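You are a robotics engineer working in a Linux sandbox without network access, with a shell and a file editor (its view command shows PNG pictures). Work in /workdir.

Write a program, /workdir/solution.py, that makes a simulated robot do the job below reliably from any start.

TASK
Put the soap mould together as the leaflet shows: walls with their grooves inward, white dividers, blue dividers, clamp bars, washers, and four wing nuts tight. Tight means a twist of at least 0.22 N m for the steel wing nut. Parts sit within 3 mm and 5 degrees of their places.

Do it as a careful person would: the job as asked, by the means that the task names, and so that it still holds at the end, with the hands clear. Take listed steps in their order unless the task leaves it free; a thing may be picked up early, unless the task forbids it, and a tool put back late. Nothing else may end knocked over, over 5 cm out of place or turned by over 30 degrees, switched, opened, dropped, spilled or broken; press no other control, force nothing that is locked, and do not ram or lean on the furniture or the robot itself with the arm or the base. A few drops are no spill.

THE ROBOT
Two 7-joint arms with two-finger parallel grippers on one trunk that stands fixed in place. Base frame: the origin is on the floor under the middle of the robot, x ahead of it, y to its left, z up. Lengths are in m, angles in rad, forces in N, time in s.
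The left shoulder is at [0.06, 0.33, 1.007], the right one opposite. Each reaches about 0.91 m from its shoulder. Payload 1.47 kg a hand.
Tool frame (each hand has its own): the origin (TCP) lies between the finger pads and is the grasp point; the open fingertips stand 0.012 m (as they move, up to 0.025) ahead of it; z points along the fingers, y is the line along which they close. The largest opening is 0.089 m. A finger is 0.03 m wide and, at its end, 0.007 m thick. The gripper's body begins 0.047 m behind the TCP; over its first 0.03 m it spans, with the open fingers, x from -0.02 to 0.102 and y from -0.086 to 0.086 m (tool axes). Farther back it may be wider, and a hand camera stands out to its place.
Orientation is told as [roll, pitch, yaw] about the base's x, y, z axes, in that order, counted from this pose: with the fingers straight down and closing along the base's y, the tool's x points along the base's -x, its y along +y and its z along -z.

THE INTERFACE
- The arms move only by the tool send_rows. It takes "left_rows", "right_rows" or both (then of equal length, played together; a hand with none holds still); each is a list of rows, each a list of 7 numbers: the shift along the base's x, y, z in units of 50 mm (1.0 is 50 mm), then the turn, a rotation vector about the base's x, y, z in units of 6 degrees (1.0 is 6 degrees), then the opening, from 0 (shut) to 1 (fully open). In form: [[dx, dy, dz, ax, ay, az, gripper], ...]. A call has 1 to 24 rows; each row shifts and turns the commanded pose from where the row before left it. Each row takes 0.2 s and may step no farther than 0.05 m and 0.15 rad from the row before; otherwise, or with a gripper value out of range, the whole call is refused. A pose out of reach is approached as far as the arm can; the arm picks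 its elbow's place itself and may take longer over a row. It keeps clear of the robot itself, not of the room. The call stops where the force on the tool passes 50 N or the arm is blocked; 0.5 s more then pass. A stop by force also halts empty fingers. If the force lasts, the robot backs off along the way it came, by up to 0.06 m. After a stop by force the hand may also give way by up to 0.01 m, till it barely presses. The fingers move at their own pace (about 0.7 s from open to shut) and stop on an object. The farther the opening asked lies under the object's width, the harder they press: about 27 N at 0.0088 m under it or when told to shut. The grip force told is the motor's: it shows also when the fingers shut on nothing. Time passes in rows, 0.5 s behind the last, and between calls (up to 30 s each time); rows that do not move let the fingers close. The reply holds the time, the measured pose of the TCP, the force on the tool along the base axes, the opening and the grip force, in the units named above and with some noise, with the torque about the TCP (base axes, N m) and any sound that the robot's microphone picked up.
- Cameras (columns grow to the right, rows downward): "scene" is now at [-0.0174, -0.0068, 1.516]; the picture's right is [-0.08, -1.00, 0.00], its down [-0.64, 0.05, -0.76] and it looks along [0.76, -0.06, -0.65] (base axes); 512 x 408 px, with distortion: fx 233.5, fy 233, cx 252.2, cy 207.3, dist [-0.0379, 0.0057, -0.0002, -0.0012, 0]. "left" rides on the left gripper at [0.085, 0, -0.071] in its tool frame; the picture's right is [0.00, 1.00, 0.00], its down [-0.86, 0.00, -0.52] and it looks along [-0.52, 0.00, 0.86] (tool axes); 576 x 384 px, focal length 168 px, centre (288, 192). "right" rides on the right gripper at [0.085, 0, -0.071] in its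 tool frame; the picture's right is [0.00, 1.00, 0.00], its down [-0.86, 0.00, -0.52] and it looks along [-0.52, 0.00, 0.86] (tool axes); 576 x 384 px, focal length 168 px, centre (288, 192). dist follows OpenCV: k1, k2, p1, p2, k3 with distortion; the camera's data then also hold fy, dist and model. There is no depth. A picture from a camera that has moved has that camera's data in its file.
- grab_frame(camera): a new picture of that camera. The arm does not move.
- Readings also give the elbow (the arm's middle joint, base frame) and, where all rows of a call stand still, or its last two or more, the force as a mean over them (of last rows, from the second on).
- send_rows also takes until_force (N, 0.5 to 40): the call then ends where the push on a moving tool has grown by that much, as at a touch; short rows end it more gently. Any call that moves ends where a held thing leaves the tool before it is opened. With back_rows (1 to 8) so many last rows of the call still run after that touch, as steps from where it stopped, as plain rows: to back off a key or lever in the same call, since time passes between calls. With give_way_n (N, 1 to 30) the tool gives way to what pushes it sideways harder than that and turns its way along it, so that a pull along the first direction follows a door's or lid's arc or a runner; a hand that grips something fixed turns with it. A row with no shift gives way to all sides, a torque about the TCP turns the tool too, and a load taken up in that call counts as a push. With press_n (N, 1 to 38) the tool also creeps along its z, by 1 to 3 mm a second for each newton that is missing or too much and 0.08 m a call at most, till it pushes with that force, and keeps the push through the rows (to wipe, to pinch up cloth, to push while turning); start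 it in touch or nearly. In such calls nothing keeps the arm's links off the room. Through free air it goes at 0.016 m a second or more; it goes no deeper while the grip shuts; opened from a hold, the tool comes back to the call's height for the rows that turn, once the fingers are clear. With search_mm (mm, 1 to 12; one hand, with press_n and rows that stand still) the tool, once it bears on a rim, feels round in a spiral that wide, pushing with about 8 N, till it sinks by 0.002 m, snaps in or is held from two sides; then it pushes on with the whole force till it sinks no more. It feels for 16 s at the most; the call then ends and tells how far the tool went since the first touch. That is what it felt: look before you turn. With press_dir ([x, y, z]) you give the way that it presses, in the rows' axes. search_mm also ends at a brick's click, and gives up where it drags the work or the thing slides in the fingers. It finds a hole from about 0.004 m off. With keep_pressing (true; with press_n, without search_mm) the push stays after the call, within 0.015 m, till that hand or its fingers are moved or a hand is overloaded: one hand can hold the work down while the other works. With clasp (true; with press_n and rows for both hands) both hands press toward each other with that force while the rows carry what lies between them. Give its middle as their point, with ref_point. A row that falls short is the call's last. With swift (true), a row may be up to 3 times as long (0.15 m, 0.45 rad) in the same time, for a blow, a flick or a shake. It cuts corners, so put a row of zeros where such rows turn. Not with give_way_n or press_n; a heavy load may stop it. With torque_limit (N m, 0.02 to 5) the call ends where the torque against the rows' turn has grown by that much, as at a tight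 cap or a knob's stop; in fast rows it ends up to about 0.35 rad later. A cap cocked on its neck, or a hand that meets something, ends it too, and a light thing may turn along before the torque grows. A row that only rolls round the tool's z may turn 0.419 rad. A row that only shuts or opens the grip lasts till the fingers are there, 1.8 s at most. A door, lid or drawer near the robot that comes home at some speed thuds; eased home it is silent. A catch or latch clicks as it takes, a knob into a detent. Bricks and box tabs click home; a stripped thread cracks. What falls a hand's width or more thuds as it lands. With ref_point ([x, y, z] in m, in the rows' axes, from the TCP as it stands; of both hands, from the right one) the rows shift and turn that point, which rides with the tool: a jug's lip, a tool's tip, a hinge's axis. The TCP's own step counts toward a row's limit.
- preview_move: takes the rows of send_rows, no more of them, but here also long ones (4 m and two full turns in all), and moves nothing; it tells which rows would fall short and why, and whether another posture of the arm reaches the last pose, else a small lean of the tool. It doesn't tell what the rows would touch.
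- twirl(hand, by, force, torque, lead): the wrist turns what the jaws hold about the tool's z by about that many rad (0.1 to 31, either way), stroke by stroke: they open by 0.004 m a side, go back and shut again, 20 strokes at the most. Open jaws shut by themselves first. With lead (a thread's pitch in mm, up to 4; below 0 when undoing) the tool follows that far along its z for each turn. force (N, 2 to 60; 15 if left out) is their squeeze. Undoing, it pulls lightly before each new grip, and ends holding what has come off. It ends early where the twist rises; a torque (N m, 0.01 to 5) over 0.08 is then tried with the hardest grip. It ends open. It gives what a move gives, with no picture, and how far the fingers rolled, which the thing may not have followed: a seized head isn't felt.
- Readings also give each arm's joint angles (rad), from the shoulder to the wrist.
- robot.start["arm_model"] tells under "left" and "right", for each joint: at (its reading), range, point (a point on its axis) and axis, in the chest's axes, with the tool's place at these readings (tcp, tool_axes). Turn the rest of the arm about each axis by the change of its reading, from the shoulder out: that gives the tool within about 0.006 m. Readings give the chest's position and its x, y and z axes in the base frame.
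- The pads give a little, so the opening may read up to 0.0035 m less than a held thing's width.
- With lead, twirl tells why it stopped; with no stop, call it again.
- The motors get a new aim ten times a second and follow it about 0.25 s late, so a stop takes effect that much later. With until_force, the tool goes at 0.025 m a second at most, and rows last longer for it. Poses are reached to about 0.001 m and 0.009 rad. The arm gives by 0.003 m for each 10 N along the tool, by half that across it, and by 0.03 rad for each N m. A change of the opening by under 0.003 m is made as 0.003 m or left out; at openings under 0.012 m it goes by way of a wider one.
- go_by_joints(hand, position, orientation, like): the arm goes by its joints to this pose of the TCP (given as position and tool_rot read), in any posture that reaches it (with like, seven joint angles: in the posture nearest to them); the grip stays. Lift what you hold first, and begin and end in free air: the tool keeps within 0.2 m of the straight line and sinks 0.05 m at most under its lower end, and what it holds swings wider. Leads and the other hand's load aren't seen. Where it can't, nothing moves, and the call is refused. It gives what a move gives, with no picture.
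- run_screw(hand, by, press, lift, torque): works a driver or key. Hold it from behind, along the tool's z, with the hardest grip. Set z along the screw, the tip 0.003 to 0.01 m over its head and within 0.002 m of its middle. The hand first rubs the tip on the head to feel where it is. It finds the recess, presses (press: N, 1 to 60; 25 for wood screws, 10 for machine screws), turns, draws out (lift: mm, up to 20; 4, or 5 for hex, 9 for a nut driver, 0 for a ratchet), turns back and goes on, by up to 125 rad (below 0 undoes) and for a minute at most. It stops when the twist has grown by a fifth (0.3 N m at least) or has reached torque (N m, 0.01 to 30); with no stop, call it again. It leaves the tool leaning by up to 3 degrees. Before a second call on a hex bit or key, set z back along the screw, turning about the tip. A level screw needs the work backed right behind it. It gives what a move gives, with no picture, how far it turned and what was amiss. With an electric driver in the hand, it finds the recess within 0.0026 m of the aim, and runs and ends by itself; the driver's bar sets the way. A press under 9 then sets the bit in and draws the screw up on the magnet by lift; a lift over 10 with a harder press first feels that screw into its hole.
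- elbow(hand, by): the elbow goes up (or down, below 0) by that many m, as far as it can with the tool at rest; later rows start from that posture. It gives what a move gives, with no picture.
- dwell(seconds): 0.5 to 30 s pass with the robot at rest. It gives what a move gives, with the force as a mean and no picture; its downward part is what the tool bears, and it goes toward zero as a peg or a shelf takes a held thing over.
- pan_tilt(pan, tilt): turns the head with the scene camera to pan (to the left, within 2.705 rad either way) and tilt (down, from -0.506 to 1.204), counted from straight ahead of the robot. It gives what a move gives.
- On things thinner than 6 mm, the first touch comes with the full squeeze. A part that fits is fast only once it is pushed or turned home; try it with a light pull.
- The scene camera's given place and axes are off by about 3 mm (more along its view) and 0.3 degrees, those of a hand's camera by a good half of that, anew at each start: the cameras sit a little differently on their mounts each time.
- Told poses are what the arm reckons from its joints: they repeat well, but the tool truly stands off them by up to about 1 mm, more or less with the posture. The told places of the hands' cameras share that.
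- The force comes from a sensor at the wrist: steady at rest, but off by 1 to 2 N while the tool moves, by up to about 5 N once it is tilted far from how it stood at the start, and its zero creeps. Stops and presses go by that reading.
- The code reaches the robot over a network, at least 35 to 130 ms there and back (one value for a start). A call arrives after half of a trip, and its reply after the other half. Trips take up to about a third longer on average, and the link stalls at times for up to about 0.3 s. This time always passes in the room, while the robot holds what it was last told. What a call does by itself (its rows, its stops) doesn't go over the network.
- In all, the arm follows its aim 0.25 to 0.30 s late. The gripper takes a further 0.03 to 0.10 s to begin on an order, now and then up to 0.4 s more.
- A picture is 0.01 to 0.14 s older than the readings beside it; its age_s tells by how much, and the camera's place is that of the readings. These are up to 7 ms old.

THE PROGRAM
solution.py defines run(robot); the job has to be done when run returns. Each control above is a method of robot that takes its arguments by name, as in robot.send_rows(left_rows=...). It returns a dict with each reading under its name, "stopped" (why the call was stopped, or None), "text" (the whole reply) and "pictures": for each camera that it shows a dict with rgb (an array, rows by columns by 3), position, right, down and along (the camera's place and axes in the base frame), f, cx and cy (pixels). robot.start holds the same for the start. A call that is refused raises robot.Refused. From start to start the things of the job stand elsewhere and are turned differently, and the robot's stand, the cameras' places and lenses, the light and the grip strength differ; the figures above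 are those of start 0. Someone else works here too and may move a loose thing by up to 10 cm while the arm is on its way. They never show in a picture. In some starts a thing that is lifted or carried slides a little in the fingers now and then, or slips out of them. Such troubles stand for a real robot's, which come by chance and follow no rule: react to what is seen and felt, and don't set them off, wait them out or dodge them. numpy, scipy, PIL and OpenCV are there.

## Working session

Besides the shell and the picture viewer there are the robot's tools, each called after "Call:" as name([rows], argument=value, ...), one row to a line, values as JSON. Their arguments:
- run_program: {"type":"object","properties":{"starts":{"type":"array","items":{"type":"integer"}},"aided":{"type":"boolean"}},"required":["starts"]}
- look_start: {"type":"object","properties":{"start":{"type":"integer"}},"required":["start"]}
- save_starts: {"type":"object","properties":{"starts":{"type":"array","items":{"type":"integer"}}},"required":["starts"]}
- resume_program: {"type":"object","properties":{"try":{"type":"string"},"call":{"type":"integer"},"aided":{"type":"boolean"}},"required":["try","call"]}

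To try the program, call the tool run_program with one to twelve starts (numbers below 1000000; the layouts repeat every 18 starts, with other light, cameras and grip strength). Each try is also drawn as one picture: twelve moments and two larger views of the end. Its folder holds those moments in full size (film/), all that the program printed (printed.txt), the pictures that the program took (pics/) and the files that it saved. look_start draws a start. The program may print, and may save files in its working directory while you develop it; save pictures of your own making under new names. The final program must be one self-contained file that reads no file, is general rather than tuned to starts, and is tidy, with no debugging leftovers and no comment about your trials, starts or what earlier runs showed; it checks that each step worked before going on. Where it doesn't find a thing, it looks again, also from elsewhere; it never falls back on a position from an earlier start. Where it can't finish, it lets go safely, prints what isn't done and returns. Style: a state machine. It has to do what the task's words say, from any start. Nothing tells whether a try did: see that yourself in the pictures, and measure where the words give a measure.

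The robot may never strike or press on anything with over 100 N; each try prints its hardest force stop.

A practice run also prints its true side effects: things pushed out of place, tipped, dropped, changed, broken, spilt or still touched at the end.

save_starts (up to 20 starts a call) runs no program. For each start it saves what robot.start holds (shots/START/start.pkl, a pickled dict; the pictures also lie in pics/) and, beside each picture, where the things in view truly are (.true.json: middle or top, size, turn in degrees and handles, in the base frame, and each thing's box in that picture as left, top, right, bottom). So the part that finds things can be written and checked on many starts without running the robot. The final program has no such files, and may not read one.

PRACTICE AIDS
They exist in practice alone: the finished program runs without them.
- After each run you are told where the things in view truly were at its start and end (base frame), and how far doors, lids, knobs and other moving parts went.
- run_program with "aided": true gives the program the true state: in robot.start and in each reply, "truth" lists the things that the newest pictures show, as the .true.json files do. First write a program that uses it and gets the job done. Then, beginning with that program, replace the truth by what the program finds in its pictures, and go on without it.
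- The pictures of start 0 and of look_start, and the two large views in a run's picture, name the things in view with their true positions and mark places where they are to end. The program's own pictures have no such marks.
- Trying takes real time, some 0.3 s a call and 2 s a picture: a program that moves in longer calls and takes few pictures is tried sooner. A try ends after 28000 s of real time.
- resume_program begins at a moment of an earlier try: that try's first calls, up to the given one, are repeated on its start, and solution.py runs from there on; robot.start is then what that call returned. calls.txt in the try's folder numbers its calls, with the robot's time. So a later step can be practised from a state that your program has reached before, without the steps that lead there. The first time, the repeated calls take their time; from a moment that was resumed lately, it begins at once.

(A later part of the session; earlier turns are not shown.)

View /tmp/last9b.png

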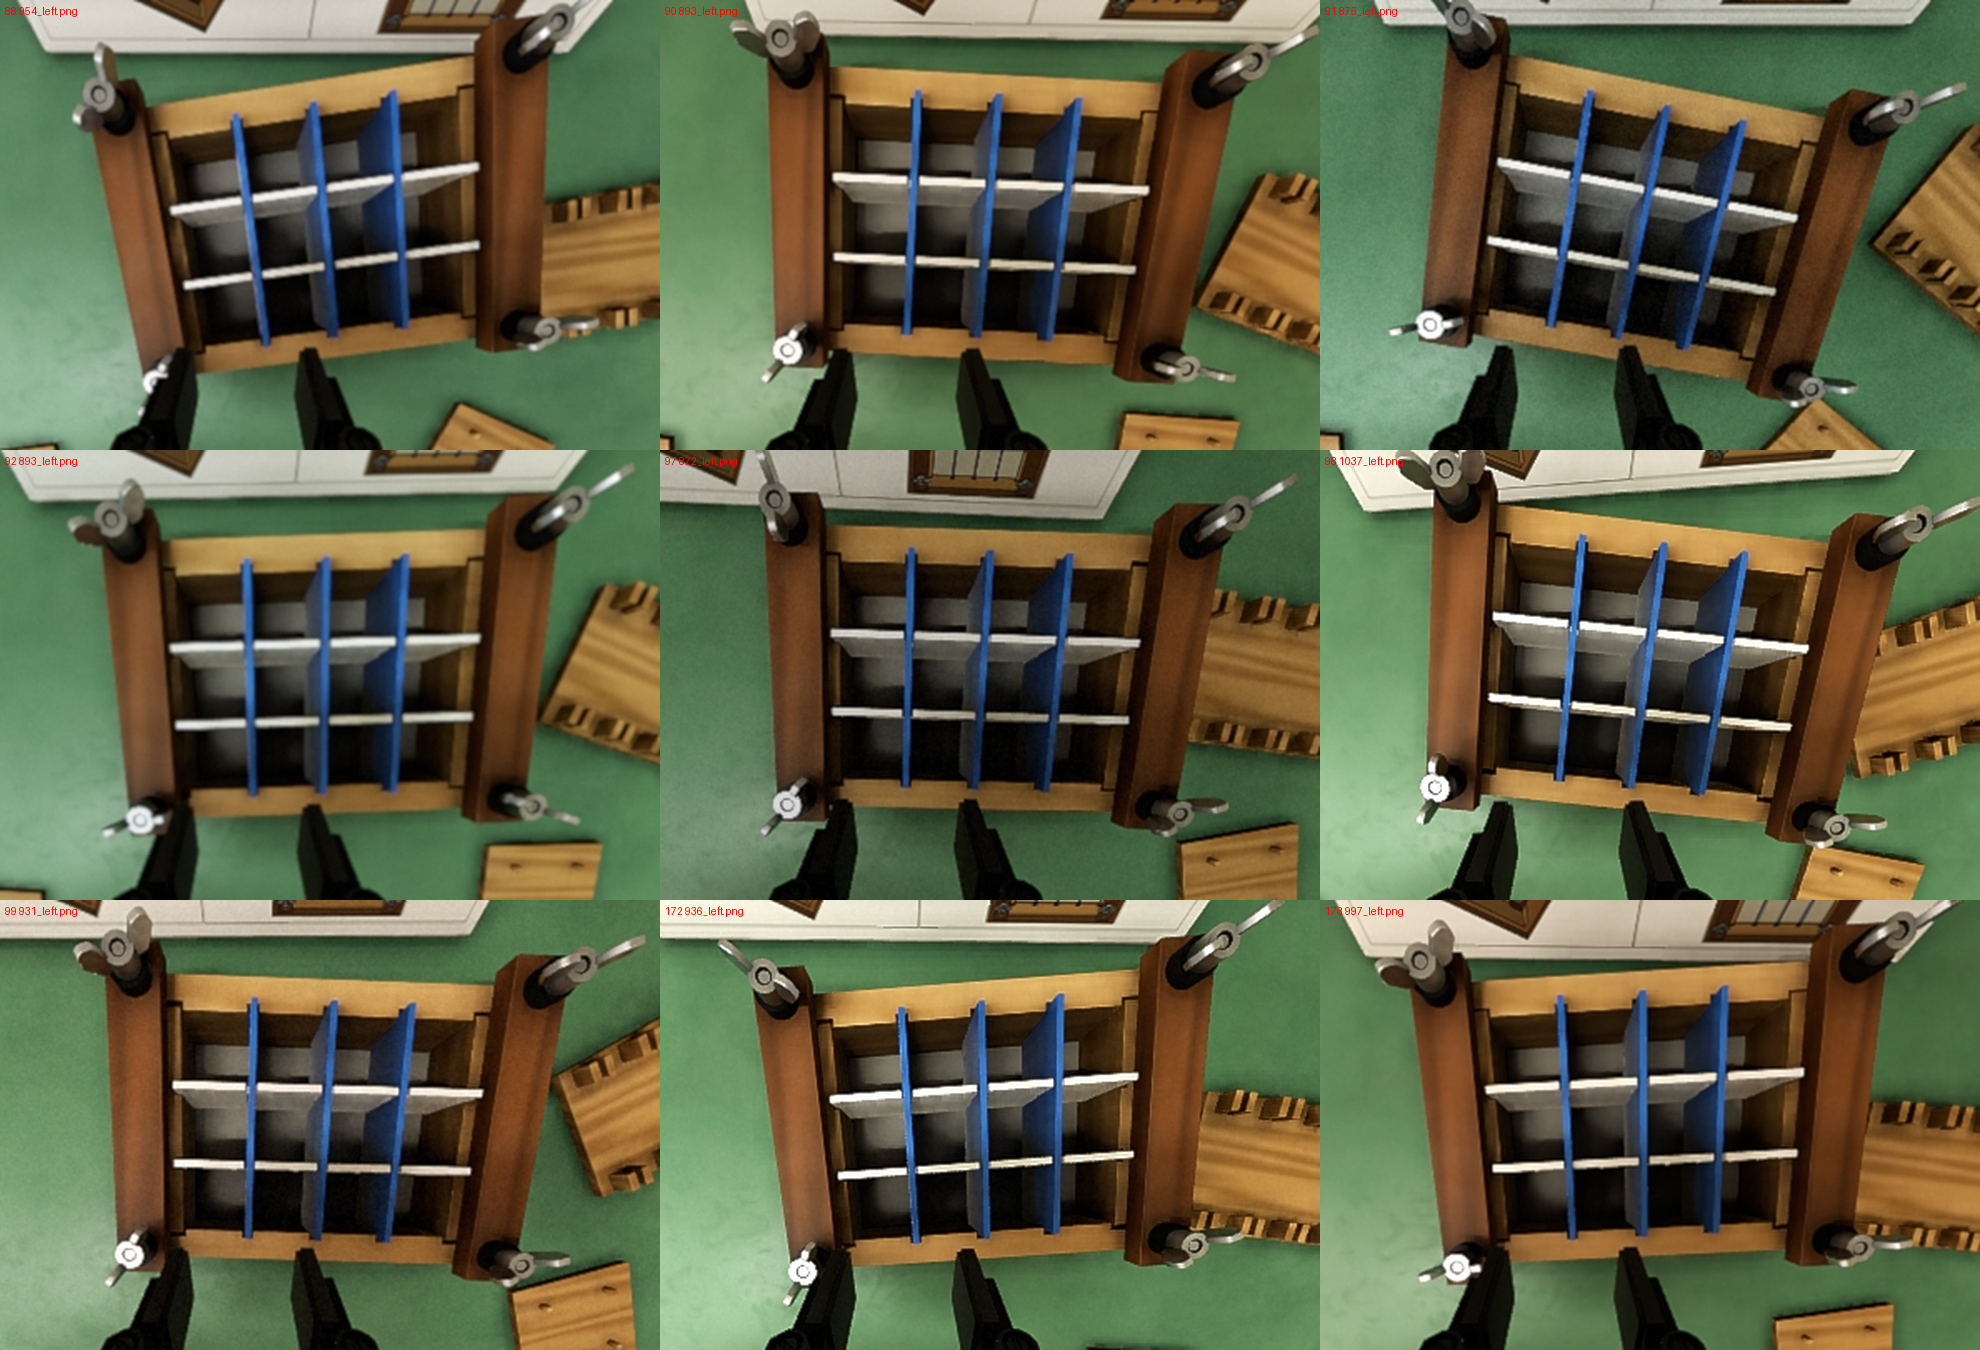

